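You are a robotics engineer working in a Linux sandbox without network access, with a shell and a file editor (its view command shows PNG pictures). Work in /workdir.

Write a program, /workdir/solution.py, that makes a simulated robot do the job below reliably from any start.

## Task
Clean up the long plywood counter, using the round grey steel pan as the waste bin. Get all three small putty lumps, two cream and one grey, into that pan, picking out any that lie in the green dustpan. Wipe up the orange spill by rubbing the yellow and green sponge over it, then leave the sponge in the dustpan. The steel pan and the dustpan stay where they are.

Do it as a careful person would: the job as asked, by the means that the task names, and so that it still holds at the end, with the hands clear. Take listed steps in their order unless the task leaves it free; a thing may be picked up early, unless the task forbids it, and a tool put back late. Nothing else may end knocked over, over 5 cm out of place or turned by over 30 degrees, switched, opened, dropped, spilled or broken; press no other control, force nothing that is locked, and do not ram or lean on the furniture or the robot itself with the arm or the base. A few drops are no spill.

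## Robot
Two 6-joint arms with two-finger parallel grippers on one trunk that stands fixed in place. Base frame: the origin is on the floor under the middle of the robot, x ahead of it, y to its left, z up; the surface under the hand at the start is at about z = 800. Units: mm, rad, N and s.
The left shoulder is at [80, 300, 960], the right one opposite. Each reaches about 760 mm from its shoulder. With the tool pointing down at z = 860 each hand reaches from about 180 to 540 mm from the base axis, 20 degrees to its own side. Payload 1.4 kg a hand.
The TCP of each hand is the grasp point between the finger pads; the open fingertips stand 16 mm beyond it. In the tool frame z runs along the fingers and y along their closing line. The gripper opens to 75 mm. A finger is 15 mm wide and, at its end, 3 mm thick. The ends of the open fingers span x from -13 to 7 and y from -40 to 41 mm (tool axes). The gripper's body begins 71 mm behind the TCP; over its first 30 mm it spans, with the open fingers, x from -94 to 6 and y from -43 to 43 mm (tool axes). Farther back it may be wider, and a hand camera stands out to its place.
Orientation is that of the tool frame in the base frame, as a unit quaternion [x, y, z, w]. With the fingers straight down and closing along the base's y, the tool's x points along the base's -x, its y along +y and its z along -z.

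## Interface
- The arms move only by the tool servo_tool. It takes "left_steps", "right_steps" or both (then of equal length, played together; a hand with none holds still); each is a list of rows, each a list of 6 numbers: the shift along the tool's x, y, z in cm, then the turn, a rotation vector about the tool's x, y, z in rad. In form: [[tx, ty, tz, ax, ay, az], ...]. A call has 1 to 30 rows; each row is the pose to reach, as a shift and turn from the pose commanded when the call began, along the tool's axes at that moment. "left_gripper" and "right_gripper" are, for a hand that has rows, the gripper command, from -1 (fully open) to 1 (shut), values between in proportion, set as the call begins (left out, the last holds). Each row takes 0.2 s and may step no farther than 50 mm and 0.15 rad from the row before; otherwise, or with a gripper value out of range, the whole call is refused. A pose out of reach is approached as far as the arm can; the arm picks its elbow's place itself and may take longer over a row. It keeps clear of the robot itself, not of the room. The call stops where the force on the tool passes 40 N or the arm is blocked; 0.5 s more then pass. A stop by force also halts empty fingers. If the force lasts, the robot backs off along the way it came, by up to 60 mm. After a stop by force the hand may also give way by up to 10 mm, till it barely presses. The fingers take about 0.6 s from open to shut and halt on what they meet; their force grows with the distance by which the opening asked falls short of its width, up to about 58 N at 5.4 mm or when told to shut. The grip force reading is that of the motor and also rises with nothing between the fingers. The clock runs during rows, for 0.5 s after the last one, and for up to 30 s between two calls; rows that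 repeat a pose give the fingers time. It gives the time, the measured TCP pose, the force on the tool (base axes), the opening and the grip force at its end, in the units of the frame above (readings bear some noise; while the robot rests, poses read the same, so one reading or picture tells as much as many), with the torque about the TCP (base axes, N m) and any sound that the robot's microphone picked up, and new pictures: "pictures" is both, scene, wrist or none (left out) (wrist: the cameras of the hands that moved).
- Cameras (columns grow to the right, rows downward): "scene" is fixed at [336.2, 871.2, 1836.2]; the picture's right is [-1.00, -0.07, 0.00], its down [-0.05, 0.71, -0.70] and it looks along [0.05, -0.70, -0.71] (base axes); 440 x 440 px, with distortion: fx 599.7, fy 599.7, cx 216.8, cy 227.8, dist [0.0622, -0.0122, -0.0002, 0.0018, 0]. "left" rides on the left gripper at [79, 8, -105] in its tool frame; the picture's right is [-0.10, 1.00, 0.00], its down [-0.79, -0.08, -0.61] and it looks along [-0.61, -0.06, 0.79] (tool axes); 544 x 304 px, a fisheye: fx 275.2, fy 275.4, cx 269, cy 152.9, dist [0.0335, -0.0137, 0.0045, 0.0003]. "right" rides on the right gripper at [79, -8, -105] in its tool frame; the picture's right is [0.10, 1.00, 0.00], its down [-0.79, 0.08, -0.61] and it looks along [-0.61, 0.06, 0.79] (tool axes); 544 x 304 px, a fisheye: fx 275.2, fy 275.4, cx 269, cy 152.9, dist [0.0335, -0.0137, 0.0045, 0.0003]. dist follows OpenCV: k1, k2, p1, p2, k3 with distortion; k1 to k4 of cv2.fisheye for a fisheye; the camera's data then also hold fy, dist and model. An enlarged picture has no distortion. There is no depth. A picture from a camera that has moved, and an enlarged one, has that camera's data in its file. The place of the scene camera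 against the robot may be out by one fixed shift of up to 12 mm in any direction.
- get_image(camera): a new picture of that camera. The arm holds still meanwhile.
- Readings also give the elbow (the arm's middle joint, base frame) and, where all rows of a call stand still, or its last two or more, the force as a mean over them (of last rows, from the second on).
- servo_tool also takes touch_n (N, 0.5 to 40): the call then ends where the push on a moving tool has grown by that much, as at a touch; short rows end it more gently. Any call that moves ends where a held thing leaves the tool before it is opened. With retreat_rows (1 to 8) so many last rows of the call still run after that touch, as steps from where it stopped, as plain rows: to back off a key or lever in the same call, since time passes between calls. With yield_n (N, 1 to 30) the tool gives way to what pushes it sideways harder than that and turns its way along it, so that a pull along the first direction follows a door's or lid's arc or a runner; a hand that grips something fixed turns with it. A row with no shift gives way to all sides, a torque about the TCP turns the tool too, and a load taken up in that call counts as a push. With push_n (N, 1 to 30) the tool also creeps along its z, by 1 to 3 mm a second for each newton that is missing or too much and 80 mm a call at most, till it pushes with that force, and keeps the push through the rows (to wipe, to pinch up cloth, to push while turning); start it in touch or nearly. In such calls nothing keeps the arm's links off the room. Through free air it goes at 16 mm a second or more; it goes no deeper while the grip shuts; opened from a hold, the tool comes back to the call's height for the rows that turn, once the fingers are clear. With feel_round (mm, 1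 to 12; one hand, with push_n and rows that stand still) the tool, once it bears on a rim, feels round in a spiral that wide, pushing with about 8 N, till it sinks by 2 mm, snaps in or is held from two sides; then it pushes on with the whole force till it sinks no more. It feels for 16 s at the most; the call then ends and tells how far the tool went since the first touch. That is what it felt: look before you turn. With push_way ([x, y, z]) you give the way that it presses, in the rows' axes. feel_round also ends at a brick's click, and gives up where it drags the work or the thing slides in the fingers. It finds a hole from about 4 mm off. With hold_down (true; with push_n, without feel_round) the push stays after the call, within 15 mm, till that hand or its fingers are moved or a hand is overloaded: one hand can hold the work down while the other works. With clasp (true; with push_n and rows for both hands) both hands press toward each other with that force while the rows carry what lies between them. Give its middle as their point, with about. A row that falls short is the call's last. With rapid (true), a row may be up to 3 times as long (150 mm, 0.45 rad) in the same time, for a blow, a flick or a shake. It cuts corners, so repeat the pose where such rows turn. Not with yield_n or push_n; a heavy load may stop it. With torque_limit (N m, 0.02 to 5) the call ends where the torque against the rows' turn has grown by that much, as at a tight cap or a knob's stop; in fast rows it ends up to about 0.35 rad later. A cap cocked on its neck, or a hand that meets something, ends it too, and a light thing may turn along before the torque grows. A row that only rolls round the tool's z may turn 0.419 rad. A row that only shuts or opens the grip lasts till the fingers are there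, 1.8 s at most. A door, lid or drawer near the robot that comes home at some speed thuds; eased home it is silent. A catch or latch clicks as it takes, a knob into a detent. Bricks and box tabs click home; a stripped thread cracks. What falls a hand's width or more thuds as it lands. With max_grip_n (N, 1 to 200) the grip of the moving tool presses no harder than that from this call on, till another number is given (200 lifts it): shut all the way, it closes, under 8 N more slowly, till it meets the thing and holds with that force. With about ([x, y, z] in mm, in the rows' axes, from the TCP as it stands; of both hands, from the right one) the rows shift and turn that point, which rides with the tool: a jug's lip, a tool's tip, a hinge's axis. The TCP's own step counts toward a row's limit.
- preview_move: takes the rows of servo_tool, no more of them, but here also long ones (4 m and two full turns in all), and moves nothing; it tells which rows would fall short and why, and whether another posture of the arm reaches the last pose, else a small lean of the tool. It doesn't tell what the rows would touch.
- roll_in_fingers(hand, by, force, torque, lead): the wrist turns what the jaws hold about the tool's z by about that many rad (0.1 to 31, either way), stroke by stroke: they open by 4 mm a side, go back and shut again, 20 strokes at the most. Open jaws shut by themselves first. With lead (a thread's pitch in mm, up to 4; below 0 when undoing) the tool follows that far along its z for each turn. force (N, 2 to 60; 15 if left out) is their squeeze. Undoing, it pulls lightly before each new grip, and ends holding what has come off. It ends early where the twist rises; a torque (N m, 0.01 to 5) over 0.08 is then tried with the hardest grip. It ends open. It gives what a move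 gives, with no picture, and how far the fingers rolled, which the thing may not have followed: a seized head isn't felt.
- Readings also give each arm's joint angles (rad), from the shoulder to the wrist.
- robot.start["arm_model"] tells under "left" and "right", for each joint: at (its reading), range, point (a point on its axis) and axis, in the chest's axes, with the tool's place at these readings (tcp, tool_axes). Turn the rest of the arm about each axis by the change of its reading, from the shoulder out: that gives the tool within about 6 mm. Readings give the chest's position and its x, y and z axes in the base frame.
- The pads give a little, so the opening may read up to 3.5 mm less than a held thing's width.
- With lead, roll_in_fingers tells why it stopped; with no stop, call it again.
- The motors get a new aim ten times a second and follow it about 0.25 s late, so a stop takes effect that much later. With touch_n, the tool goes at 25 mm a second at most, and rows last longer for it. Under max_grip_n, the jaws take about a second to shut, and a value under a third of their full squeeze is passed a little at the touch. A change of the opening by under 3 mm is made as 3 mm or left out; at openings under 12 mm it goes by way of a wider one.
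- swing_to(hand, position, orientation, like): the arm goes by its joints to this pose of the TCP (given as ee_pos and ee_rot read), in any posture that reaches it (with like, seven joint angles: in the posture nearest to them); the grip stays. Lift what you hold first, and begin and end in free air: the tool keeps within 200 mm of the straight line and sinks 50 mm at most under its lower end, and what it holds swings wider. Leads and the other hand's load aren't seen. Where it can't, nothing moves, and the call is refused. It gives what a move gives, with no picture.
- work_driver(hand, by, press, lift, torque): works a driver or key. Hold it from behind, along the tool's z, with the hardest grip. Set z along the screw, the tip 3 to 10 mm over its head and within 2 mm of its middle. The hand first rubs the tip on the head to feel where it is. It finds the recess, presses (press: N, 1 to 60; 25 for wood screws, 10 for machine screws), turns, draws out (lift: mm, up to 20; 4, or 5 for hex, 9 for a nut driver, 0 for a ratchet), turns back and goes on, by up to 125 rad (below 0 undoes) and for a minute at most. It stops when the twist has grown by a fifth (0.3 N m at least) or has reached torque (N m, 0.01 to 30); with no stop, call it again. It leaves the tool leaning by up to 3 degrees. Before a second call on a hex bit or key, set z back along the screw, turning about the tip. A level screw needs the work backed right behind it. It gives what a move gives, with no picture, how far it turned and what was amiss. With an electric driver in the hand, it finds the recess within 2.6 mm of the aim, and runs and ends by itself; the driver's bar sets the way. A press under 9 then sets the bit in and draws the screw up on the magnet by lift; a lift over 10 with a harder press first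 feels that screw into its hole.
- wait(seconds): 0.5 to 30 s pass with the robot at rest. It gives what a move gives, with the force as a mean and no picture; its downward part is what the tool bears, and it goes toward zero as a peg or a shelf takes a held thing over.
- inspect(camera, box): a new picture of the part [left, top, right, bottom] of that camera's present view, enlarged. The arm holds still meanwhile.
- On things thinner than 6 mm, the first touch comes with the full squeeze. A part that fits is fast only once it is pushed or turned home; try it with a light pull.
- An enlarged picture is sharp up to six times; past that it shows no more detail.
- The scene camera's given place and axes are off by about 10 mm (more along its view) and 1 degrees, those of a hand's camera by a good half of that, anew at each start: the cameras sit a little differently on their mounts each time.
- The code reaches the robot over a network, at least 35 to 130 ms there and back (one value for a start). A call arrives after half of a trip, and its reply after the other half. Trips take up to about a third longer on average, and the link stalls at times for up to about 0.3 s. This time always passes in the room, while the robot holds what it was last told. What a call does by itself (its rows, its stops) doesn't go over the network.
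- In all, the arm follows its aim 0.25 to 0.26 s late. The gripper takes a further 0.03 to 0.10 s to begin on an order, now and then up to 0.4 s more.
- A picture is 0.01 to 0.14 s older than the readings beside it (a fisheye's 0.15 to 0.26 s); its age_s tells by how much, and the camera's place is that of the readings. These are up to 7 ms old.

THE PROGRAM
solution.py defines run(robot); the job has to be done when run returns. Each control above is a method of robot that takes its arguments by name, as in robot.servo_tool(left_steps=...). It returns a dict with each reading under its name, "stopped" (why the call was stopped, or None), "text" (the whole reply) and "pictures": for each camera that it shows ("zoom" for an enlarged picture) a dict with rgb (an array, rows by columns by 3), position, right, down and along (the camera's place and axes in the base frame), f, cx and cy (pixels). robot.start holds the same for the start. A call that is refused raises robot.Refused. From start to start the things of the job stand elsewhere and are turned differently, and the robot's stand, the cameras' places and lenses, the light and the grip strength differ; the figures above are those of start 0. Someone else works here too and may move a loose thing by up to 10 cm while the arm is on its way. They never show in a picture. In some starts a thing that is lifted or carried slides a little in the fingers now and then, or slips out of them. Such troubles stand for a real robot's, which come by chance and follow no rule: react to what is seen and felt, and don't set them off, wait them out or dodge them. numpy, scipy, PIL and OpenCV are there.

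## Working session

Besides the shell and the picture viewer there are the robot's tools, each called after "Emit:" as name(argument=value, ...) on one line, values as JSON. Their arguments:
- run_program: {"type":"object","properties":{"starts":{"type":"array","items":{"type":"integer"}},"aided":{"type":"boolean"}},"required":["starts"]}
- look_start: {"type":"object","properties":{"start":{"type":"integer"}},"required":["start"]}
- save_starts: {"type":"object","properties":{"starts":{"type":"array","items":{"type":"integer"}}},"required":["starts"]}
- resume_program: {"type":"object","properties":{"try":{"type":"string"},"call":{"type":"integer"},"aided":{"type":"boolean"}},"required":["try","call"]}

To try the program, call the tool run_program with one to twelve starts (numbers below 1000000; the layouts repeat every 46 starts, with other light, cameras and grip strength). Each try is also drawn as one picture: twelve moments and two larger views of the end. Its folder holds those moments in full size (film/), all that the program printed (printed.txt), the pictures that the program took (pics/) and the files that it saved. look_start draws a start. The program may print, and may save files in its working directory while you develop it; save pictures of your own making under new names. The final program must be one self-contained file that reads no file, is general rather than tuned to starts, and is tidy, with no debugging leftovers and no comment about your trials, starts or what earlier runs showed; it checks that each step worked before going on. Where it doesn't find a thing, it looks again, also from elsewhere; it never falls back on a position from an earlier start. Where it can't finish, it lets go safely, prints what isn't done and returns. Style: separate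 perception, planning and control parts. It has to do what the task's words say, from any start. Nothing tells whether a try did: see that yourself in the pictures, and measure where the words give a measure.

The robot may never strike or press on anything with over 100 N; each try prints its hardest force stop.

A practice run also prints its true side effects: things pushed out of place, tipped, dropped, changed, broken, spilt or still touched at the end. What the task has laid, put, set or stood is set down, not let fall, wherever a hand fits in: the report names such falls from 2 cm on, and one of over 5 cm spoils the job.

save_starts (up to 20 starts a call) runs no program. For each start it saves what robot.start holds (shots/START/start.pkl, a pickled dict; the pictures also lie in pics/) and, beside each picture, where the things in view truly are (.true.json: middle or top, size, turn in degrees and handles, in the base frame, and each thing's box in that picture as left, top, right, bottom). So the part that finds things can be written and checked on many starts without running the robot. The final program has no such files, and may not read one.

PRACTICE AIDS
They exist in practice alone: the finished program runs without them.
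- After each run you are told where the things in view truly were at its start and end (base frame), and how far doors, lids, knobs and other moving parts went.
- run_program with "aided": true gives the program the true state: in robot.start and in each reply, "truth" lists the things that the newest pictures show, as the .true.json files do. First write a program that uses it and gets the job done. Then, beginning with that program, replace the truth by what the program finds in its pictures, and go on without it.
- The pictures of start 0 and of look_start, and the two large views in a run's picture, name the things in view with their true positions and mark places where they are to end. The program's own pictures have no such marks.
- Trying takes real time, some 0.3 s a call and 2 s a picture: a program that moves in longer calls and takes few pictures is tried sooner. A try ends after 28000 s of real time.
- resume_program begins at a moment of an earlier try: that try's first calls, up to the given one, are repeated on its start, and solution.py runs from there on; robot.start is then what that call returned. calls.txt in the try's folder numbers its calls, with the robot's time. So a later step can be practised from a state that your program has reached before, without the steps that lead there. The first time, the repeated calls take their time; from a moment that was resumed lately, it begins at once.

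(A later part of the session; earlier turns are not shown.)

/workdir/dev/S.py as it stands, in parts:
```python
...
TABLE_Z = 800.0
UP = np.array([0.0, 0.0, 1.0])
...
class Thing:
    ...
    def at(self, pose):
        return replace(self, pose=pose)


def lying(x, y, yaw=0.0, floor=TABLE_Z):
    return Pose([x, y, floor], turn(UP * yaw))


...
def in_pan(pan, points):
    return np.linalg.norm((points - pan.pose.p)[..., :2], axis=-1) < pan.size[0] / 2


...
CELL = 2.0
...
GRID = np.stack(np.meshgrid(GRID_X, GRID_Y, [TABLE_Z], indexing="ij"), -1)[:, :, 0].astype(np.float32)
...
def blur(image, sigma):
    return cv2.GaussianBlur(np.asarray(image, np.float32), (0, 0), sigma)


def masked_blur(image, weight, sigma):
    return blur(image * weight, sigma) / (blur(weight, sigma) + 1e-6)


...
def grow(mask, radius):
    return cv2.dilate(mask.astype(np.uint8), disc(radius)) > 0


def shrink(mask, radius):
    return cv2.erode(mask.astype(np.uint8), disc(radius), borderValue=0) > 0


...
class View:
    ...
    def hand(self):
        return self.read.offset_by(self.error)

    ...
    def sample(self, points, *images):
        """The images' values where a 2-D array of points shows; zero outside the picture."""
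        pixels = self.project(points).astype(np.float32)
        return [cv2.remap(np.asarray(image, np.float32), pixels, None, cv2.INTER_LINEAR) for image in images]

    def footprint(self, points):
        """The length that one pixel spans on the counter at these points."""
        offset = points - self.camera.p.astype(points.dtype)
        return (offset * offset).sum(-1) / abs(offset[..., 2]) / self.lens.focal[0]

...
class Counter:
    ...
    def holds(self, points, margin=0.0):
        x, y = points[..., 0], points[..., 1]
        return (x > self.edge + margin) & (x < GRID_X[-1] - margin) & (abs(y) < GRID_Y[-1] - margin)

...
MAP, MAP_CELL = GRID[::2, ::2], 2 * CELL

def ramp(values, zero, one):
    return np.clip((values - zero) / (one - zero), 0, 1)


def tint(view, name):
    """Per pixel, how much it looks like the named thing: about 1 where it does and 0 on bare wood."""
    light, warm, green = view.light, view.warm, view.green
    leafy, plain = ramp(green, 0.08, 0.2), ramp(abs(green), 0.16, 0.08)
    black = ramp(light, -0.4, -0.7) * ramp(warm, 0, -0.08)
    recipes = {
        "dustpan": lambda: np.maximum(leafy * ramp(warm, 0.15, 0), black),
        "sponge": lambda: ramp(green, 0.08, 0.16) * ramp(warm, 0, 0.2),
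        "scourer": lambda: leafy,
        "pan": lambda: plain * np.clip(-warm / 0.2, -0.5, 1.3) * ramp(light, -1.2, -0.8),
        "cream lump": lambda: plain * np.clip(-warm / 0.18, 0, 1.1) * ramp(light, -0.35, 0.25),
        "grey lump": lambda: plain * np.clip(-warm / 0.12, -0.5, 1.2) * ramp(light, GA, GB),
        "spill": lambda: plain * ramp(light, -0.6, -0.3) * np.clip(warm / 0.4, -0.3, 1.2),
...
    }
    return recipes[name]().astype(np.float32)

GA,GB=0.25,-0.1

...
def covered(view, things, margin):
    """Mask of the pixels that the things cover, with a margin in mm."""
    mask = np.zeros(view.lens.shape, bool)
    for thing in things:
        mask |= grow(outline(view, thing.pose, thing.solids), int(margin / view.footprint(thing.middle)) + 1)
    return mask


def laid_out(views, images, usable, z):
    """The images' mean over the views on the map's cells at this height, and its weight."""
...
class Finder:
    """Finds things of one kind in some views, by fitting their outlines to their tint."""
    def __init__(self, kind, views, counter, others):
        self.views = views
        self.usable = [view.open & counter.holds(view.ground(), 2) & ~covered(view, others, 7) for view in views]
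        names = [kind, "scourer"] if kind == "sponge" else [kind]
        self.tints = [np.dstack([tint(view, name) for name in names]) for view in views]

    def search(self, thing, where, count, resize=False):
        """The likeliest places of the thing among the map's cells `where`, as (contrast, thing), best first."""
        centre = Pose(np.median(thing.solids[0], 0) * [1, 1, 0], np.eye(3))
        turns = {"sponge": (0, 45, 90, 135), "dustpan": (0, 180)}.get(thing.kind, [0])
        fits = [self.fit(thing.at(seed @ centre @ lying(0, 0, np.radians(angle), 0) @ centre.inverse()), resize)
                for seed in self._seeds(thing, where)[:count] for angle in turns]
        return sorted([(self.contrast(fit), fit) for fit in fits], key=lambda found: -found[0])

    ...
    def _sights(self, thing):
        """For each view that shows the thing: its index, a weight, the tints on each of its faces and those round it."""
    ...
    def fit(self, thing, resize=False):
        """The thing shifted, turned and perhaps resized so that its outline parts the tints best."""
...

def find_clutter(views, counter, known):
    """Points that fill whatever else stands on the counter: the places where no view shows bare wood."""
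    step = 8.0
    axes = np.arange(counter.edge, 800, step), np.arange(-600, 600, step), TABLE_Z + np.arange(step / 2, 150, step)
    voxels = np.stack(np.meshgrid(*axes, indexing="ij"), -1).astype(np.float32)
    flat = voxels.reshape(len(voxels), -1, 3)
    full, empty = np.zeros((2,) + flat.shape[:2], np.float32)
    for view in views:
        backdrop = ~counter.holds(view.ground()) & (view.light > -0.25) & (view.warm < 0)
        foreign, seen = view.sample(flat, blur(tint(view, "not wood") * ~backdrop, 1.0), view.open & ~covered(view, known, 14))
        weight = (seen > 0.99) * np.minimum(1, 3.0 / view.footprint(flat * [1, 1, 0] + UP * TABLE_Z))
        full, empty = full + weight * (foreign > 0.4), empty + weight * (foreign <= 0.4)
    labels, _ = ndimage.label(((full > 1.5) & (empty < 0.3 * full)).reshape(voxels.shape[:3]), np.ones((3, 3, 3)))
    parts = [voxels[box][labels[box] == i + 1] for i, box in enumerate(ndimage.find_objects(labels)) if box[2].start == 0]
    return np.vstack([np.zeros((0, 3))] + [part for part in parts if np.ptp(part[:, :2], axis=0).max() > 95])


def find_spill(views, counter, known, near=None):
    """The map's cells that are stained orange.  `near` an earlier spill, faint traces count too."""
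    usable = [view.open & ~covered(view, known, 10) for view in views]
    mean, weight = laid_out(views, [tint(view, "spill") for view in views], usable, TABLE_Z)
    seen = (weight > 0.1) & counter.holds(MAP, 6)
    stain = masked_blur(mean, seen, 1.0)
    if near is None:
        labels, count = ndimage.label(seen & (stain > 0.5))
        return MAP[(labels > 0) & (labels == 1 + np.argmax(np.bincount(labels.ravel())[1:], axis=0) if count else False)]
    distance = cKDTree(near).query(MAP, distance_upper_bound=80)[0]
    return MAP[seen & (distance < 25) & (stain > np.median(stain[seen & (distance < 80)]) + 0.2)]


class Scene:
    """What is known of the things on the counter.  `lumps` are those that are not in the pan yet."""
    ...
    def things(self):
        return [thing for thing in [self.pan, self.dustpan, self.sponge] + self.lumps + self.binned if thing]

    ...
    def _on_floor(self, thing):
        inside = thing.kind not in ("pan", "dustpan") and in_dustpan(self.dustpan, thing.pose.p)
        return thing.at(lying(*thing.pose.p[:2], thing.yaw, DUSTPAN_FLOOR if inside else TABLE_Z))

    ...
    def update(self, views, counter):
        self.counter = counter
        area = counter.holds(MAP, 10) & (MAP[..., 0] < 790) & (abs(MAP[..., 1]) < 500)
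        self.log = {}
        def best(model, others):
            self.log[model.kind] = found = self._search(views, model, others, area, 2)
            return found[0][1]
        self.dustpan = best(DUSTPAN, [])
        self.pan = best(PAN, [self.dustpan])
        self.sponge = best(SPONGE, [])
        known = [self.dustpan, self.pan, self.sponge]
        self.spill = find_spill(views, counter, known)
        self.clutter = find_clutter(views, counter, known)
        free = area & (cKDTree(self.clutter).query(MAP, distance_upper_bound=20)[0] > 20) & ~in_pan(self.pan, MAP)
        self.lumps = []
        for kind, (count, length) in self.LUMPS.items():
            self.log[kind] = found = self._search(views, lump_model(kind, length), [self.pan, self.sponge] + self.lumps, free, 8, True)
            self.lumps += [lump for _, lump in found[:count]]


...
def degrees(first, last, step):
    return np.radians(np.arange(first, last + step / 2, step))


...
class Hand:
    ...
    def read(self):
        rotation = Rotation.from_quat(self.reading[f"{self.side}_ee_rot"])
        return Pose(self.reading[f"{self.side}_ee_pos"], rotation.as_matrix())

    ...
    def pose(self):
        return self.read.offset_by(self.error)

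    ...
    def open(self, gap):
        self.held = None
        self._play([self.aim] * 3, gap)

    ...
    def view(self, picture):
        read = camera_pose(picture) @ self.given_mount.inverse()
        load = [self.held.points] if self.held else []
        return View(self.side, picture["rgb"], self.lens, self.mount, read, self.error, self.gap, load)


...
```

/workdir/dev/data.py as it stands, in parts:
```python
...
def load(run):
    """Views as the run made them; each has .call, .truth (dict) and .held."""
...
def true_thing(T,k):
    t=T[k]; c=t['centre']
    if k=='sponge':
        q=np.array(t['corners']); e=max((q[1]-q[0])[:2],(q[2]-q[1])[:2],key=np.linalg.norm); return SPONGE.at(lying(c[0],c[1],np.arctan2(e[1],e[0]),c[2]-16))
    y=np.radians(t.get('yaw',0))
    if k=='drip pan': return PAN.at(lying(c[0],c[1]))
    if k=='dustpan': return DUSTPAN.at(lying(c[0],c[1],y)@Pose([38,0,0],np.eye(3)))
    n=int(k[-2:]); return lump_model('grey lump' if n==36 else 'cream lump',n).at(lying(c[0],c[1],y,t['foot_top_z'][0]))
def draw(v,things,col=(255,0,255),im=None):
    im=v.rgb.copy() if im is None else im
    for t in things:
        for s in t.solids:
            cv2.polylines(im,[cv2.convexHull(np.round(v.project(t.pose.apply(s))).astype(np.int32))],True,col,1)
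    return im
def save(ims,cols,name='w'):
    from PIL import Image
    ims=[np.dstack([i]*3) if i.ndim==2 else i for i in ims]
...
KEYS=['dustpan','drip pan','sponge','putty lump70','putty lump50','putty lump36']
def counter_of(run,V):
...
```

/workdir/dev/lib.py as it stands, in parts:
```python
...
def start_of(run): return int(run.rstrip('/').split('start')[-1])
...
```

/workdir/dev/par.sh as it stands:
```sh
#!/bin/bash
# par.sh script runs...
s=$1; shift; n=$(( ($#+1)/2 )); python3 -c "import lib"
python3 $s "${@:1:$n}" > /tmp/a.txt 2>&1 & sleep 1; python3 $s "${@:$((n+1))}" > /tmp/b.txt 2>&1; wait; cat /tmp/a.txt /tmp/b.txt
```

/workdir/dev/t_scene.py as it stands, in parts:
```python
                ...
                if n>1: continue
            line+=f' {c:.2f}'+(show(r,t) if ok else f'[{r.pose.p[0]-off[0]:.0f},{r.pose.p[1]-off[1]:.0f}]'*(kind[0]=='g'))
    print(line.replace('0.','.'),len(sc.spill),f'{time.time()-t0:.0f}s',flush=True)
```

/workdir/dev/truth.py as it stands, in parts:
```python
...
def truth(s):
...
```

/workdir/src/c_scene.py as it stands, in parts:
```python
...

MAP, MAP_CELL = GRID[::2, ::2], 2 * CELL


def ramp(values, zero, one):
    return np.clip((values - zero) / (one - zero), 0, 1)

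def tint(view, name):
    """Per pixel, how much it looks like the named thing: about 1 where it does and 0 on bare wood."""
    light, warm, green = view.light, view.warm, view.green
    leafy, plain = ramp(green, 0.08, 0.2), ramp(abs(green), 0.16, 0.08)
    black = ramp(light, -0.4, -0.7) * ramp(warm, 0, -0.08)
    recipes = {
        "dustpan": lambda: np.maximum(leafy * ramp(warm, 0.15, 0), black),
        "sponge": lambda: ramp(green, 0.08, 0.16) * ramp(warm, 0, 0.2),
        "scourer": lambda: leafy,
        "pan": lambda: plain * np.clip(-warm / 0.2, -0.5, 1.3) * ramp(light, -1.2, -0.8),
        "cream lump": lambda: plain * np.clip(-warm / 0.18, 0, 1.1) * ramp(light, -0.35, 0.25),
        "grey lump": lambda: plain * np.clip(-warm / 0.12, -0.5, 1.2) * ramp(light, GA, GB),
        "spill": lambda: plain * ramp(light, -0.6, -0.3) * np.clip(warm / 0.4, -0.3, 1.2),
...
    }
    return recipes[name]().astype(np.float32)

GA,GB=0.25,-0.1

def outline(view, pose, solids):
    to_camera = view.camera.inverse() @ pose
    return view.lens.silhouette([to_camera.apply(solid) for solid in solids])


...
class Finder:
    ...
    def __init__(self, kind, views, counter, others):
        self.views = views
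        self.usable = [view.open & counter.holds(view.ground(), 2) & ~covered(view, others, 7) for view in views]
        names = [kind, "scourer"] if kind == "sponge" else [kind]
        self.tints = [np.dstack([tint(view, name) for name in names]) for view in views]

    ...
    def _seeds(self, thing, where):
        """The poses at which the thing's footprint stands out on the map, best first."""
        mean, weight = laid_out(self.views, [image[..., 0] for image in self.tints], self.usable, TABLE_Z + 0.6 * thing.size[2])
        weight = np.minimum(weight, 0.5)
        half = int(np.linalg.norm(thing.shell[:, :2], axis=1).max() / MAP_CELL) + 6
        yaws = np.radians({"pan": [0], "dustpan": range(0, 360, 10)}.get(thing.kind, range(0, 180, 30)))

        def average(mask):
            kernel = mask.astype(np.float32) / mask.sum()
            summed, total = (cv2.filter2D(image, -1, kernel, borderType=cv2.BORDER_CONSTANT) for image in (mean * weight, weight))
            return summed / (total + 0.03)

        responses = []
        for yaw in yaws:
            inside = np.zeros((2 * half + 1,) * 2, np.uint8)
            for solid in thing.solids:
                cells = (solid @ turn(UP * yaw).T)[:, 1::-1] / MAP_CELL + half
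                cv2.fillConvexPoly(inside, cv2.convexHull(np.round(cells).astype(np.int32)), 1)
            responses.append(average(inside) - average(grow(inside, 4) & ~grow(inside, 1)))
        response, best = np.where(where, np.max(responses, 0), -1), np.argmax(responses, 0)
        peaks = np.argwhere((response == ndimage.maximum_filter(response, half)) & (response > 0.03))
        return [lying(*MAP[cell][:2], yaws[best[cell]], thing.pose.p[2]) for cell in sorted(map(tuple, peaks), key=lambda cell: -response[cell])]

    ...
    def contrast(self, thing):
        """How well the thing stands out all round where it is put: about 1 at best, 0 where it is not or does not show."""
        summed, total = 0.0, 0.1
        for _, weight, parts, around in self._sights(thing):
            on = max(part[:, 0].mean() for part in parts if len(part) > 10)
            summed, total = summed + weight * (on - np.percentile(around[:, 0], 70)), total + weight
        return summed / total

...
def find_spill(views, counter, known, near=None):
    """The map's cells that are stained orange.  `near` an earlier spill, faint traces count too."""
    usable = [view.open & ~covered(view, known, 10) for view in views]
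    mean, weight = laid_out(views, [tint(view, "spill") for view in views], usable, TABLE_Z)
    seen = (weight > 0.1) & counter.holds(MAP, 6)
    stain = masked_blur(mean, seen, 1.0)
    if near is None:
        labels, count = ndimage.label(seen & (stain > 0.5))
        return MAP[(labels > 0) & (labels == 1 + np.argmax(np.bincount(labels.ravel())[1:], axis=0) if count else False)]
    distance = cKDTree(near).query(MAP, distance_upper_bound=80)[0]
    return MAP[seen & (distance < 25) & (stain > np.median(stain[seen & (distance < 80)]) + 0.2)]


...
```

```bash
cd /workdir; python3 - <<'E'
p='src/c_scene.py'; s=open(p).read()
s=s.replace('''        "grey lump": lambda: plain * np.clip(-warm / 0.12, -0.5, 1.2) * ramp(light, GA, GB),
''','''        "grey lump": lambda: shrink(plain > 0.5, 2) * np.clip(-warm / 0.12, -0.5, 1.2) * ramp(light, GA, GB),
        "cool": lambda: plain * np.clip((GK * np.clip(-light, -0.5, 0.5) - warm) / 0.12, -0.7, 1.5) * GW,
        "black": lambda: black,
''').replace("GA,GB=0.25,-0.1","GA,GB,GK,GW=0.25,-0.1,0.1,1.5")
s=s.replace('''        names = [kind, "scourer"] if kind == "sponge" else [kind]
''','''        names = [kind] + {"sponge": ["scourer"], "grey lump": ["cool"]}.get(kind, [])
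''')
s=s.replace('''        self.lumps = []
        for kind''','''        black, _ = laid_out(views, [tint(view, "black") for view in views], [view.open for view in views], TABLE_Z + 4)
        self.free = free = free & ~grow(black > 0.75, 4)
        self.lumps = []
        for kind''')
s+='''
    def find_again(self, thing, views):
        others = [other for other in [self.pan, self.sponge] + self.lumps if other and other is not thing]
        finder = Finder(thing.kind, views, self.counter, others)
        near = np.linalg.norm(MAP - thing.pose.p, axis=-1) < 130
        here = finder.fit(thing)
        found = [(finder.contrast(here) + 0.1, here)] + finder.search(thing, near & self.free if "lump" in thing.kind else near, 2)
        self.log = found
        contrast, seen = max(found, key=lambda entry: entry[0])
        if np.cos(seen.yaw - thing.yaw) < 0 and thing.kind != "dustpan":
            seen = seen.at(seen.pose @ lying(0, 0, np.pi, 0))
        return self._on_floor(seen) if contrast > self.LIKELY[thing.kind] else None
'''
open(p,'w').write(s)
E
cd dev; cat > t_hover.py <<'E'
from data import *
import S,os
rng=np.random.default_rng(0); R={}
only=os.environ.get('ONLY'); variants=eval(os.environ.get('VAR','[None]'))
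for run in sys.argv[1:]:
    V=load(run); C=counter_of(run,V)
    for v in V[14:]:
        T={k:true_thing(v.truth,k) for k in KEYS}
        if v.held:
            if v.held[0]=='sponge' and v.hand.p[1]>-150: continue
            k='dustpan' if v.held[0]=='sponge' else 'drip pan'
        elif v.hand.p[2]<900: k=min(KEYS[2:],key=lambda k:np.linalg.norm(T[k].pose.p-v.hand.p))
        else: continue
        if only and only not in k: continue
        sc=Scene(); sc.counter=C; sc.pan,sc.dustpan,sc.sponge=T['drip pan'],T['dustpan'],None if v.held and v.held[0]=='sponge' else T['sponge']
        sc.lumps=[T[q] for q in KEYS[3:] if not in_pan(sc.pan,T[q].pose.p) and T[q].pose.p[2]<810]; sc.free=C.holds(MAP,10)
        t=T[k]; true=t.pose; ty=t.yaw; t.pose=lying(*(true.p[:2]+rng.normal(0,4,2)),ty+rng.normal(0,.3 if 'lump' in k else .03),true.p[2])
        for var in variants:
            if var: S.GA,S.GB,S.GK,S.GW=var
            r=sc.find_again(t,[v]); c=sc.log[0][0]-.1
            alt=max([c for c,q in sc.log[1:] if np.linalg.norm(q.pose.p-true.p)>25]+[0])
            if r is None: print('LOST',run,v.call,k,round(c,2)); continue
            d=(r.pose.p-true.p)@v.hand.R if 'lump' in k else r.pose.p-true.p
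            R.setdefault((k,var),[]).append([d[0],d[1],np.degrees((r.yaw-ty+np.pi/2)%np.pi-np.pi/2)*(k!='drip pan'),c*100,alt*100,start_of(run)])
for k,a in R.items():
    a=np.array(a); print(k,len(a),'mean',a[:,:3].mean(0),'sd',a[:,:3].std(0),'max',abs(a[:,:3]).max(0),a[abs(a[:,:3]).argmax(0),5].astype(int),'contrast min/med',a[:,3].min().round(),np.median(a[:,3]).round(),'alt',a[:,4].max().round())
E
R="../runs/013_start0 ../runs/013_start12 ../runs/013_start3 ../runs/013_start28 ../runs/013_start34 ../runs/013_start32 $(ls -d ../runs/014_*)"; echo $R > /tmp/R
(python3 t_hover.py $R > /tmp/a.txt 2>&1 & ONLY=36 VAR='[(.25,-.1,0,3),(.25,-.1,.1,3),(.25,-.1,.2,3),(.35,0,.1,1.5),(.2,-.2,.1,3)]' python3 t_hover.py $R > /tmp/b.txt 2>&1; wait); cat /tmp/a.txt /tmp/b.txt
```

```text
LOST ../runs/013_start0 115 drip pan 0.28
LOST ../runs/013_start34 155 sponge 0.0
LOST ../runs/014_start19 120 drip pan 0.39
LOST ../runs/014_start39 121 drip pan 0.3
('putty lump36', None) 28 mean [-9.4 -3.7  5.2] sd [34.1 17.5 28.5] max [144.4  93.1  85.5] [ 0 12 19] contrast min/med 13.0 40.0 alt 106.0
('drip pan', None) 39 mean [-1.1 -1.1  0. ] sd [7.1 9.6 0. ] max [35.6 39.3  0. ] [3 1 0] contrast min/med 48.0 80.0 alt 80.0
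('putty lump50', None) 28 mean [ 1.3 -1.7 -0.9] sd [3.4 2.2 4.1] max [ 6.6  6.9 14. ] [34  3 32] contrast min/med 24.0 66.0 alt 46.0
('putty lump70', None) 28 mean [-0.4  1.1  0. ] sd [6.  2.6 3.2] max [17.7  7.2  6.6] [ 0  2 12] contrast min/med 36.0 61.0 alt 39.0
('sponge', None) 27 mean [-0.  -2.   0.4] sd [3.1 2.5 0.7] max [7.5 7.1 1.9] [28 28 39] contrast min/med 77.0 87.0 alt 54.0
('dustpan', None) 13 mean [-0.  -4.3  0.6] sd [4.6 8.7 0.9] max [13.9 26.9  2. ] [ 2  3 32] contrast min/med 66.0 76.0 alt 73.0
LOST ../runs/014_start39 52 putty lump36 -0.04
('putty lump36', (0.25, -0.1, 0, 3)) 27 mean [-9.7 -4.4 -2.8] sd [34.6 17.4 28.8] max [144.1  91.3  89.7] [ 0 12  0] contrast min/med 15.0 43.0 alt 99.0
('putty lump36', (0.25, -0.1, 0.1, 3)) 28 mean [-9.5 -3.5  3.9] sd [34.  17.6 28.1] max [144.4  93.1  85.5] [ 0 12 19] contrast min/med 10.0 40.0 alt 106.0
('putty lump36', (0.25, -0.1, 0.2, 3)) 28 mean [-9.  -2.9  4.1] sd [34.  17.7 27.1] max [144.4  93.1  85.5] [ 0 12 19] contrast min/med 4.0 37.0 alt 106.0
('putty lump36', (0.35, 0, 0.1, 1.5)) 28 mean [-6.  -4.1  7.8] sd [29.  17.1 23.9] max [144.4  92.3  84.5] [ 0 12  0] contrast min/med 7.0 36.0 alt 107.0
('putty lump36', (0.2, -0.2, 0.1, 3)) 28 mean [ 1.2 -1.   6.9] sd [ 4.2  1.6 14. ] max [10.1  3.9 52.8] [39  2 39] contrast min/med 15.0 41.0 alt 58.0
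```

```bash
cd /workdir/dev; cat > t_hover2.py <<'E'
from data import *
import S,os
kind=os.environ['K']; out=[]
for run in sys.argv[1:]:
    V=load(run); C=counter_of(run,V)
    for v in V[14:]:
        T={k:true_thing(v.truth,k) for k in KEYS}
        if v.held:
            if v.held[0]=='sponge' and v.hand.p[1]>-150: continue
            k='dustpan' if v.held[0]=='sponge' else 'drip pan'
        elif v.hand.p[2]<900: k=min(KEYS[2:],key=lambda k:np.linalg.norm(T[k].pose.p-v.hand.p))
        else: continue
        if kind not in k or np.linalg.norm(T[k].pose.p-v.hand.p)>300: continue
        F=Finder(T[k].kind,[v],C,[]); r=F.fit(T[k]); d=r.pose.p-T[k].pose.p; dy=np.degrees(r.yaw-T[k].yaw)
        im=draw(v,[r],(0,255,255),draw(v,[T[k]])); im[~F.usable[0]]=im[~F.usable[0]]*0.6+[0,0,60]
        cv2.putText(im,f'{start_of(run)}#{v.call} m{0:.0f} c{F.contrast(r):.2f} {d[0]:.0f},{d[1]:.0f},{dy:.0f}',(4,16),0,.55,(255,255,0),1)
        out.append((np.linalg.norm(d)+abs(dy)*.3+(F.contrast(r)<.5)*20*(kind[0]=='d'),im))
out.sort(key=lambda x:-x[0]); print(np.round([o[0] for o in out])); save([o[1] for o in out[:int(os.environ.get('N',9))]],3)
E
K='drip' python3 t_hover2.py $(cat /tmp/R)
```

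```text
[42. 41. 41. 26. 22. 21. 21. 20. 16. 12.  8.  8.  6.  6.  6.  6.  5.  5.  5.  4.  4.  4.  4.  4.  3.  3.  3.  3.  3.  3.  3.  3.  3.  2.  2.  2.  2.  2.  2.  1.  0.  0.]
```

View /workdir/view/w.png

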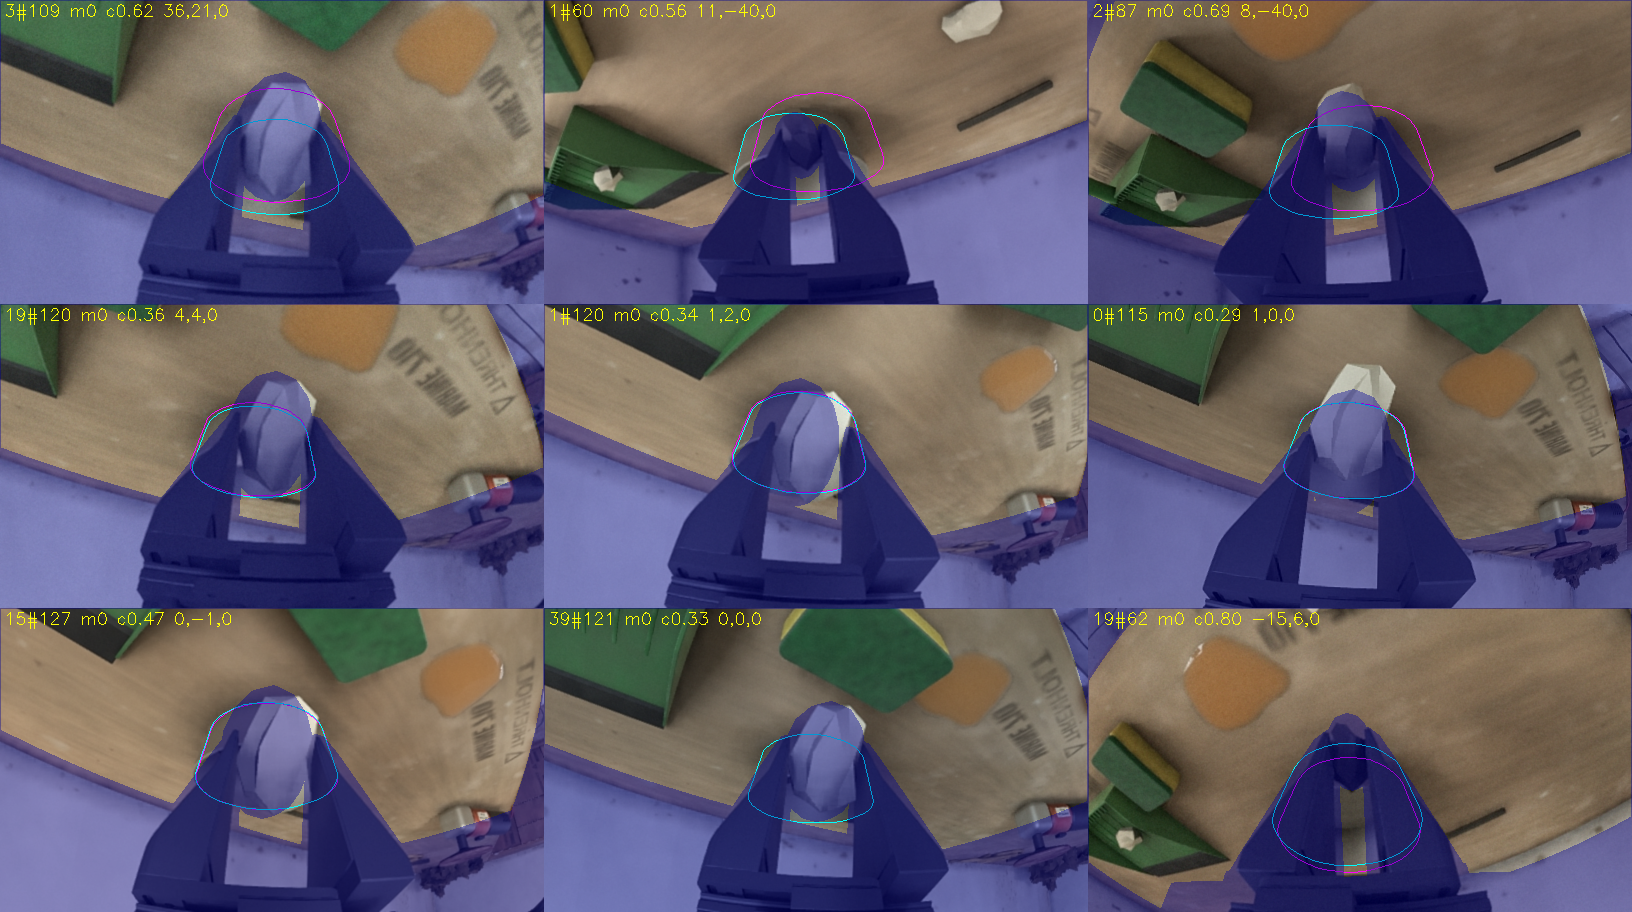

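```bash
cd /workdir/dev; sed -i 's/^        im=draw(v,\[r\],(0,255,255),draw(v,\[T\[k\]\])); im\[~F.usable\[0\]\]=.*$/&\n        if "lump" in k:\n            u,w=v.project(r.middle).astype(int); u=np.clip(u,60,484); w=np.clip(w,50,254); im=np.hstack([im[w-50:w+50,u-60:u+60]]+[np.dstack([np.uint8(np.clip(70+F.tints[0][w-50:w+50,u-60:u+60,j]*(110 if j==0 else 70),0,255))]*3) for j in range(F.tints[0].shape[2])]); im=cv2.resize(im,None,fx=1.5,fy=1.5)/' t_hover2.py; N=15 K='36' python3 t_hover2.py $(cat /tmp/R)
```

```text
[29. 24. 11. 10. 10.  9.  8.  7.  7.  7.  7.  6.  5.  5.  5.  5.  5.  5.  4.  4.  4.  4.  4.  4.  4.  3.  3.  2.]
```

View /workdir/view/w.png

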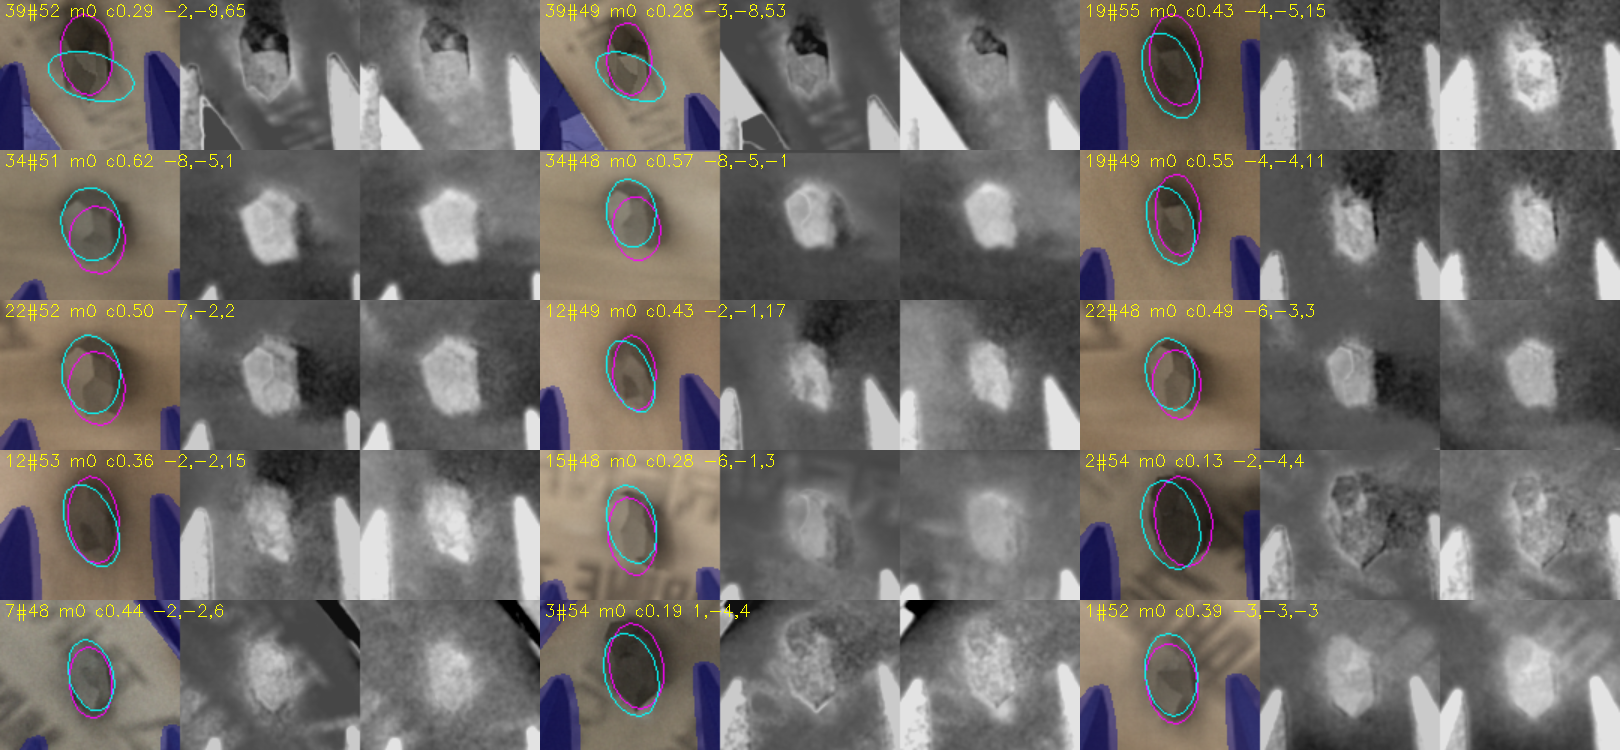

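```bash
cd /workdir/dev; cat > t_grey4.py <<'E'
from data import *
import S,os
tint0=S.tint; P=None
def tint_(view,name):
    if name not in('grey lump','cool'): return tint0(view,name)
    a,b,knee,w0=P
    plain=shrink(abs(view.green)<0.12,2)
    if not hasattr(view,'d'): view.d=masked_blur(view.light,view.wood,20)-view.light
    if name=='cool':
        return (plain*np.clip((-view.warm+a*np.clip(view.d,-.3,knee)+b*np.clip(view.d-knee,0,.4))/.14,-.7,1.6)*w0).astype(np.float32)
    return tint0(view,name)
S.tint=tint_
VAR=eval(os.environ['VAR']); R={v:[] for v in VAR}; Q={v:[] for v in VAR}
for run in sys.argv[1:]:
    V=load(run); C=counter_of(run,V); T=true_thing(V[14].truth,'putty lump36'); rng=np.random.default_rng(0)
    for vs in ([V[14]],[V[15]],V[:14]):
        seeds=[T.at(lying(*(T.pose.p[:2]+rng.normal(0,4,2)),T.yaw+s)) for s in (-.5,.5)]
        for P in VAR:
            F=Finder('grey lump',vs,C,[])
            for t in seeds:
                r=F.fit(t); d=(r.pose.p-T.pose.p)@T.pose.R
                (R if len(vs)==1 else Q)[P].append([d[0],d[1],np.degrees((r.yaw-T.yaw+np.pi/2)%np.pi-np.pi/2),100*F.contrast(r)])
for P in VAR:
    print(P,*[f'| rms {np.sqrt((a[:,:3]**2).mean(0))} max {abs(a[:,:3]).max(0)} c {a[:,3].min():.0f}' for a in (np.array(R[P]),np.array(Q[P]))])
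E
(VAR='[(0,0,.3,0),(.1,0,.3,3),(.1,.2,.3,3),(.1,.4,.3,3),(.2,.2,.3,3),(.1,.3,.15,3)]' python3 t_grey4.py $(cat /tmp/R) > /tmp/a.txt 2>&1 & sleep 1; VAR='[(.1,.3,.3,1),(.2,.3,.3,1),(.3,.3,.3,1),(.05,.3,.2,3),(.3,.3,.3,3),(.15,.15,.3,3)]' python3 t_grey4.py $(cat /tmp/R) > /tmp/b.txt 2>&1; wait); cat /tmp/a.txt /tmp/b.txt
```

```text
(0, 0, 0.3, 0) | rms [ 4.7  2.4 18.7] max [ 9.1  6.1 74.5] c 15 | rms [ 4.3  3.  12.2] max [ 8.8  5.7 23.6] c 22
(0.1, 0, 0.3, 3) | rms [ 5.4  2.  13.3] max [15.2  4.1 53.9] c 11 | rms [ 4.8  2.9 11.4] max [ 8.3  5.7 24.2] c 19
(0.1, 0.2, 0.3, 3) | rms [ 5.   1.6 11.9] max [15.6  4.4 45.2] c 4 | rms [ 3.9  2.5 12.8] max [ 8.2  4.9 33.1] c 17
(0.1, 0.4, 0.3, 3) | rms [3.9 1.8 9.4] max [ 9.1  5.4 26.1] c -2 | rms [ 3.5  2.8 15.3] max [ 8.4  7.2 43.3] c 7
(0.2, 0.2, 0.3, 3) | rms [ 4.5  1.9 10.1] max [ 9.9  5.4 29.9] c -1 | rms [ 3.3  2.7 15.5] max [ 7.7  6.2 52.8] c 9
(0.1, 0.3, 0.15, 3) | rms [ 4.5  1.9 10.3] max [11.5  5.4 29.9] c -1 | rms [ 3.2  3.  15.8] max [ 7.3  7.2 45.5] c 7
(0.1, 0.3, 0.3, 1) | rms [ 4.6  1.6 13.9] max [ 9.5  3.4 61.8] c 5 | rms [ 3.8  2.7 11.4] max [ 8.2  5.2 24.5] c 21
(0.2, 0.3, 0.3, 1) | rms [4.4 1.4 9.9] max [10.4  2.6 38.8] c -0 | rms [ 3.7  2.5 10.2] max [ 8.2  4.9 17.8] c 21
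(0.3, 0.3, 0.3, 1) | rms [4.  1.6 7.6] max [ 9.9  5.4 22.9] c -4 | rms [ 3.5  2.5 11. ] max [ 7.9  4.9 21.3] c 17
(0.05, 0.3, 0.2, 3) | rms [ 4.5  1.9 10.9] max [12.4  5.4 42.7] c 3 | rms [ 3.4  2.7 15.7] max [ 7.5  5.9 45.2] c 10
(0.3, 0.3, 0.3, 3) | rms [ 4.   2.4 11.1] max [10.7  8.4 34.4] c -6 | rms [ 3.   3.4 16.9] max [ 7.3  8.2 40.1] c 1
(0.15, 0.15, 0.3, 3) | rms [ 5.1  1.5 10.5] max [13.8  2.6 40.1] c 2 | rms [ 3.9  2.4 12. ] max [ 8.2  4.9 33.1] c 21
```

```bash
cd /workdir; python3 - <<'E'
p='src/c_scene.py'; s=open(p).read()
a=s.index('def tint('); b=s.index('def outline(')
s=s[:a]+'''def tint(view, name):
    """Per pixel, how much it has the named look: about 1 where it does and 0 on bare wood."""
    light, warm, green = view.light, view.warm, view.green
    leafy, plain = ramp(green, 0.08, 0.2), ramp(abs(green), 0.16, 0.08)
    black = ramp(light, -0.4, -0.7) * ramp(warm, 0, -0.08)
    recipes = {
        "green or black": lambda: np.maximum(leafy * ramp(warm, 0.15, 0), black),
        "green or yellow": lambda: leafy,
        "yellow": lambda: ramp(green, 0.08, 0.16) * ramp(warm, 0, 0.2),
        "steel": lambda: plain * np.clip(-warm / 0.2, -0.5, 1.3) * ramp(light, -1.2, -0.8),
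        "cream": lambda: plain * np.clip(-warm / 0.18, 0, 1.1) * ramp(light, -0.35, 0.25),
        "grey": lambda: shrink(plain > 0.5, 2) * np.clip(-warm / 0.12, -0.5, 1.2) * ramp(light, 0.25, -0.1),
        "dull": lambda: shrink(plain > 0.5, 2) * np.clip((0.3 * (masked_blur(light, view.wood, 20) - light) - warm) / 0.14, -0.7, 1.6),
        "orange": lambda: plain * ramp(light, -0.6, -0.3) * np.clip(warm / 0.4, -0.3, 1.2),
        "black": lambda: black,
        "not wood": lambda: np.max([ramp(warm, -0.13, -0.2), ramp(green, -0.025, -0.055), leafy, black], 0),
    }
    return recipes[name]().astype(np.float32)


'''+s[b:]
s=s.replace('''MAP, MAP_CELL = GRID[::2, ::2], 2 * CELL
''','''MAP, MAP_CELL = GRID[::2, ::2], 2 * CELL
LOOKS = {"dustpan": ["green or black"], "pan": ["steel"], "sponge": ["yellow", "green or yellow"],
         "cream lump": ["cream"], "grey lump": ["grey", "dull"]}
''')
s=s.replace('''        names = [kind] + {"sponge": ["scourer"], "grey lump": ["cool"]}.get(kind, [])
''','').replace("for name in names]","for name in LOOKS[kind]]").replace("image[..., 0] for image","image.mean(-1) for image")
s=s.replace("part[:, 0].mean() for","part.mean() for").replace("np.percentile(around[:, 0], 70)","np.percentile(around.mean(1), 70)").replace('tint(view, "spill")','tint(view, "orange")')
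open(p,'w').write(s)
E
cd dev; sed -i "s/\*(kind\[0\]=='g')/*(c>.25)/" t_scene.py; ./par.sh t_scene.py $(cat /tmp/R)
```

```text
Traceback (most recent call last):
  File "/workdir/dev/t_scene.py", line 20, in <module>
    line+=f' {c:.2f}'+(show(r,t) if ok else f'[{r.pose.p[0]-off[0]:.0f},{r.pose.p[1]-off[1]:.0f}]'*(c>.25))
                                            ~~~~~~~~~~~~~~~~~~~~~~~~~~~~~~~~~~~~~~~~~~~~~~~~~~~~~~^^~~~~~~
TypeError: can't multiply sequence by non-int of type 'numpy.bool'
Traceback (most recent call last):
  File "/workdir/dev/t_scene.py", line 20, in <module>
    line+=f' {c:.2f}'+(show(r,t) if ok else f'[{r.pose.p[0]-off[0]:.0f},{r.pose.p[1]-off[1]:.0f}]'*(c>.25))
                                            ~~~~~~~~~~~~~~~~~~~~~~~~~~~~~~~~~~~~~~~~~~~~~~~~~~~~~~^^~~~~~~
TypeError: can't multiply sequence by non-int of type 'numpy.bool'
```

```bash
cd /workdir/dev; sed -i "s/\*(c>.25)/*int(c>.25 and kind[0] in 'cg')/" t_scene.py; ./par.sh t_scene.py $(cat /tmp/R)
```

```text
  0 |d .87(1,-1,0) .36 |p .93(-2,-1,0) .23 |s .87(-0,0,-1) .03 |c .96(1,-2,3) .83(-2,-2,-0) .11 |g .54(-2,2,16) .27[455,449] 333 13s
 12 |d .87(0,1,1) .19 |p .95(-3,-1,0) .23 |s .85(-1,-1,-0) |c .97(0,-1,0) .92(-2,-2,2) .26[462,458] |g .75(-4,-1,10) .47[706,227] 328 13s
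  3 |d .80(0,-3,0) .37 |p .81(-3,-1,0) .05 |s .43(-2,-12,0) |c .97(2,-8,4) .66(-3,-2,5) .49[416,516] |g .34(-1,1,-9) .28[669,-1] 311 13s
 28 |d .89(1,-2,-0) .35 |p .89(0,-2,0) .19 |s .90(1,-2,-0) |c .97(1,-4,1) .91(-2,-4,-5) .39[465,460] |g .70(0,-1,7) .27[457,451] 326 12s
 34 |d .86(1,1,0) .05 |p .92(-6,-0,0) -.01 |s .87(-3,-0,0) .00 |c .96(-1,-1,0) .77(-6,-4,-2) .21 |g .62(-7,-4,7) .46[700,194] 309 12s
 32 |d .87(0,2,0) .16 |p .87(-4,0,0) .27 |s .92(-2,0,-0) .01 |c .98(0,-2,-0) .69(-4,-3,0) .28[470,459] |g .86(-4,-2,1) .27[396,-228] 328 13s
  1 |d .89(1,0,-0) .32 |p .89(-3,0,0) .08 |s .93(-1,-1,0) -.00 |c .97(-1,-1,2) .93(-3,-2,1) .51[414,517] |g .26(-5,-2,-2) .25 325 14s
 15 |d .81(-2,-4,0) .32 |p .84(-2,-3,0) .06 |s .55(-2,-6,-0) -.00 |c .85(-5,-3,-4) .76(0,-8,4) .51[416,516] |g .37(-4,4,13) .20 312 11s
 19 |d .88(0,1,0) .09 |p .91(-2,-1,0) .18 |s .66(-0,-2,-0) .02 |c .96(0,-1,0) .33(-10,0,25) .30[462,462] |g .78(-5,-5,7) .30[393,127] 304 11s
  2 |d .88(0,0,0) .00 |p .93(-2,-0,0) -.00 |s .86(-1,-0,-1) -.00 |c .96(0,-1,0) .84(-2,-3,3) .49[414,517] |g .29(-1,-1,-0) .25[396,-338] 335 12s
 22 |d .87(1,1,-0) .38 |p .91(-3,0,0) .19 |s .87(-1,-0,1) .10 |c .97(2,-1,2) .80(-5,-3,-5) .49[416,513] |g .55(-3,-3,21) .53[702,228] 323 13s
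 39 |d .88(2,2,0) .17 |p .92(-3,0,0) .24 |s .93(-2,-0,-0) |c .96(1,-1,0) .81(-5,-3,-3) .55[415,515] |g .50(-4,-2,12) .27[454,448] 331 14s
  7 |d .88(-0,2,-1) .34 |p .88(-3,-1,0) -.03 |s .84(-1,-1,0) -.00 |c .90(-1,-3,4) .85(-4,-4,-1) .49[416,514] |g .51(-2,-1,13) .25[392,198] 321 12s
  9 |d .74(-5,0,-1) .19 |p .90(-6,1,0) .55 |s .87(-2,3,-1) .11 |c .82(-4,-2,-3) .81(-7,0,5) .46[417,519] |g .26[459,447] .25(1,7,87) 317 13s
```

```bash
cd /workdir; python3 - <<'E'
p='src/c_scene.py'; s=open(p).read()
s=s.replace('''turns = {"sponge": (0, 45, 90, 135), "dustpan": (0, 180)}.get(thing.kind, [0])''','''turns = {"pan": [0], "dustpan": (0, 180)}.get(thing.kind, (0, 90))''')
s=s.replace('''        return sorted([(self.contrast(fit), fit) for fit in fits], key''','''        return sorted([(self.contrast(fit), fit) for fit in fits if where[cell_of(fit.pose.p)]], key''')
s=s.replace('''def ramp(''','''def cell_of(point):
    return tuple(np.clip(np.round((point - MAP[0, 0])[:2] / MAP_CELL).astype(int), 0, np.subtract(MAP.shape[:2], 1)))


def ramp(''')
a=s.index('def find_clutter'); b=s.index('def find_spill')
s=s[:a]+'''def find_clutter(views, counter, known):
    """Points that fill whatever else is on the counter: the places where no view shows bare wood, and thin black things."""
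    ground = MAP[::2, ::2]
    voxels = ground[:, :, None] + (np.arange(MAP_CELL, 150, 2 * MAP_CELL)[:, None] * UP).astype(np.float32)
    flat = voxels.reshape(len(voxels), -1, 3)
    usable = [view.open & ~covered(view, known, 14) for view in views]
    full, empty = np.zeros((2,) + voxels.shape[:3], np.float32)
    for view, mask in zip(views, usable):
        backdrop = ~counter.holds(view.ground()) & (view.light > -0.25) & (view.warm < 0)
        foreign, seen = (values.reshape(full.shape) for values in view.sample(flat, blur(tint(view, "not wood") * ~backdrop, 1.0), mask))
        weight = (seen > 0.99) * np.minimum(1, 3.0 / view.footprint(ground))[..., None]
        full, empty = full + weight * (foreign > 0.4), empty + weight * (foreign <= 0.4)
    taken = (full > 1.5) & (empty < 0.3 * full)
    black, _ = laid_out(views, [tint(view, "black") for view in views], usable, TABLE_Z + MAP_CELL)
    taken[..., 0] |= grow(black > 0.4, 1)[::2, ::2]
    labels, _ = ndimage.label(taken & counter.holds(voxels, 6), np.ones((3, 3, 3)))
    parts = [voxels[box][labels[box] == i + 1] for i, box in enumerate(ndimage.find_objects(labels)) if box[2].start == 0]
    return np.vstack([np.zeros((0, 3))] + [part for part in parts if np.ptp(part[:, :2], axis=0).max() > 95])


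'''+s[b:]
a=s.index('        free = area &'); b=s.index('        self.lumps = []\n        for kind')
s=s[:a]+'''        walls = np.vstack([self.clutter, self.dustpan.points, self.pan.points])
        apart = cKDTree(walls[walls[:, 2] < TABLE_Z + 60, :2]).query(MAP[..., :2], distance_upper_bound=20)[0] > 14
        self.free = free = area & apart & ~in_pan(self.pan, MAP)
'''+s[b:]
open(p,'w').write(s)
E
cd dev; cat > t_grey5.py <<'E'
from data import *
import S
tint0=S.tint
def tint_(view,name):
    if name=='cool': return (shrink(abs(view.green)<0.12,2)*np.clip(-view.warm/.12,-.7,1.6)).astype(np.float32)
    return tint0(view,name)
S.tint=tint_
for run in sys.argv[1:]:
    V=load(run)[:14]; T=true_thing(V[-1].truth,'putty lump36'); C=counter_of(run,V); off=np.r_[np.array(V[-1].truth['dustpan']['centre'][:2])-[462,-270],0]
    S.LOOKS['grey lump']=['grey','dull']; sc=Scene(); sc.update(V,C)
    S.LOOKS['grey lump']=['grey','dull','cool']; F=Finder('grey lump',V,C,[sc.pan,sc.sponge]+sc.lumps[:2]); last=[]; rows=[]
    for c,r in sc.log['grey lump']:
        if any(np.linalg.norm(r.pose.p-q)<25 for q in last): continue
        last.append(r.pose.p); ss=list(F._sights(r)); W=sum(s[1] for s in ss)+.1
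        f=np.r_[sum(w*(p[0].mean(0)-a.mean(0)) for i,w,p,a in ss)/W,sum(w*(p[0].mean(0)-np.percentile(a,70,axis=0)) for i,w,p,a in ss)/W]
        rows.append((np.linalg.norm(r.pose.p-T.pose.p)<20,r.pose.p-off,f,r.size[0],c))
    pickle.dump(rows,open(f'/tmp/g5_{run.split("/")[-1]}.pkl','wb'))
    print(start_of(run),' '.join(f'{c:.2f}[{r.pose.p[0]-off[0]:.0f},{r.pose.p[1]-off[1]:.0f}]' for c,r in sc.log['cream lump'][4:5]),end='; ')
E
./par.sh t_grey5.py $(cat /tmp/R); python3 - <<'E'
import pickle,glob,numpy as np
np.set_printoptions(precision=0,suppress=True)
R=[(f[-6:-4],)+r for f in glob.glob('/tmp/g5_*') for r in pickle.load(open(f,'rb'))]
print()
for r in sorted([r for r in R if r[1]],key=lambda r:r[5])[:7]: print('T',r[0],r[2][:2],r[3]*100,round(r[4]))
for r in sorted([r for r in R if not r[1]],key=lambda r:-r[5])[:14]: print('F',r[0],r[2][:2],r[3]*100,round(r[4]))
print(sum(r[1] for r in R),len(R))
E
```

```text
0 0.12[719,316]; 12 0.11[408,342]; 3 0.26[713,328]; 28 0.18[769,-456]; 34 0.13[408,346]; 32 0.23[711,326]; 1 0.16[764,-452]; 15 0.09[408,338]; 19 0.23[368,177]; 2 0.27[716,326]; 22 0.20[316,-355]; 39 0.11[410,344]; 7 0.24[714,326]; 9 0.29[716,322]; 
T t1 [408. 210.] [35. 50. 26. 20. 31. 14.] 38
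T t2 [371. 158.] [38. 56. 14. 27. 41.  5.] 38
T t9 [392. 162.] [33. 50.  7. 21. 37. -1.] 69
T t3 [340. 148.] [29. 62.  5. 19. 52. -2.] 38
T 15 [356. 186.] [34. 57.  1. 23. 49. -6.] 38
T t7 [347. 238.] [51. 68. 14. 42. 60.  7.] 42
T 39 [340. 201.] [51. 69. 20. 43. 61. 13.] 39
F 15 [ 604. -200.] [ 55.  78.  73.  -8.  -7. -13.] 58
F 22 [590. 240.] [ 42.  41. 130.  37.  33. 125.] 51
F 34 [496. 110.] [ 44.  41.  35.  41.  28. -40.] 32
F t9 [687.  50.] [34. 33. 41. 35. 27. 42.] 37
F 12 [ 601. -307.] [55. 77. 72. -5. -5.  2.] 58
F 32 [592. 200.] [ 36.  35. 110.  29.  26. 104.] 54
F 34 [388. 128.] [31. 41. 13. 26. 30. -0.] 44
F 39 [389. 200.] [29. 35.  3. 26. 30. -3.] 60
F 19 [393. 130.] [29. 35.  4. 26. 22.  2.] 49
F t1 [ 398. -229.] [ 9. 50.  9.  7. 40.  6.] 38
F 19 [397. 192.] [ 19.  49. -20.   7.  38. -16.] 46
F t7 [392. 198.] [33. 35.  2. 23. 22. -3.] 52
F 32 [388. 200.] [28. 34.  3. 20. 24. -3.] 56
F 22 [ 604. -204.] [52. 74. 67.  0. -4.  1.] 54
14 87
```

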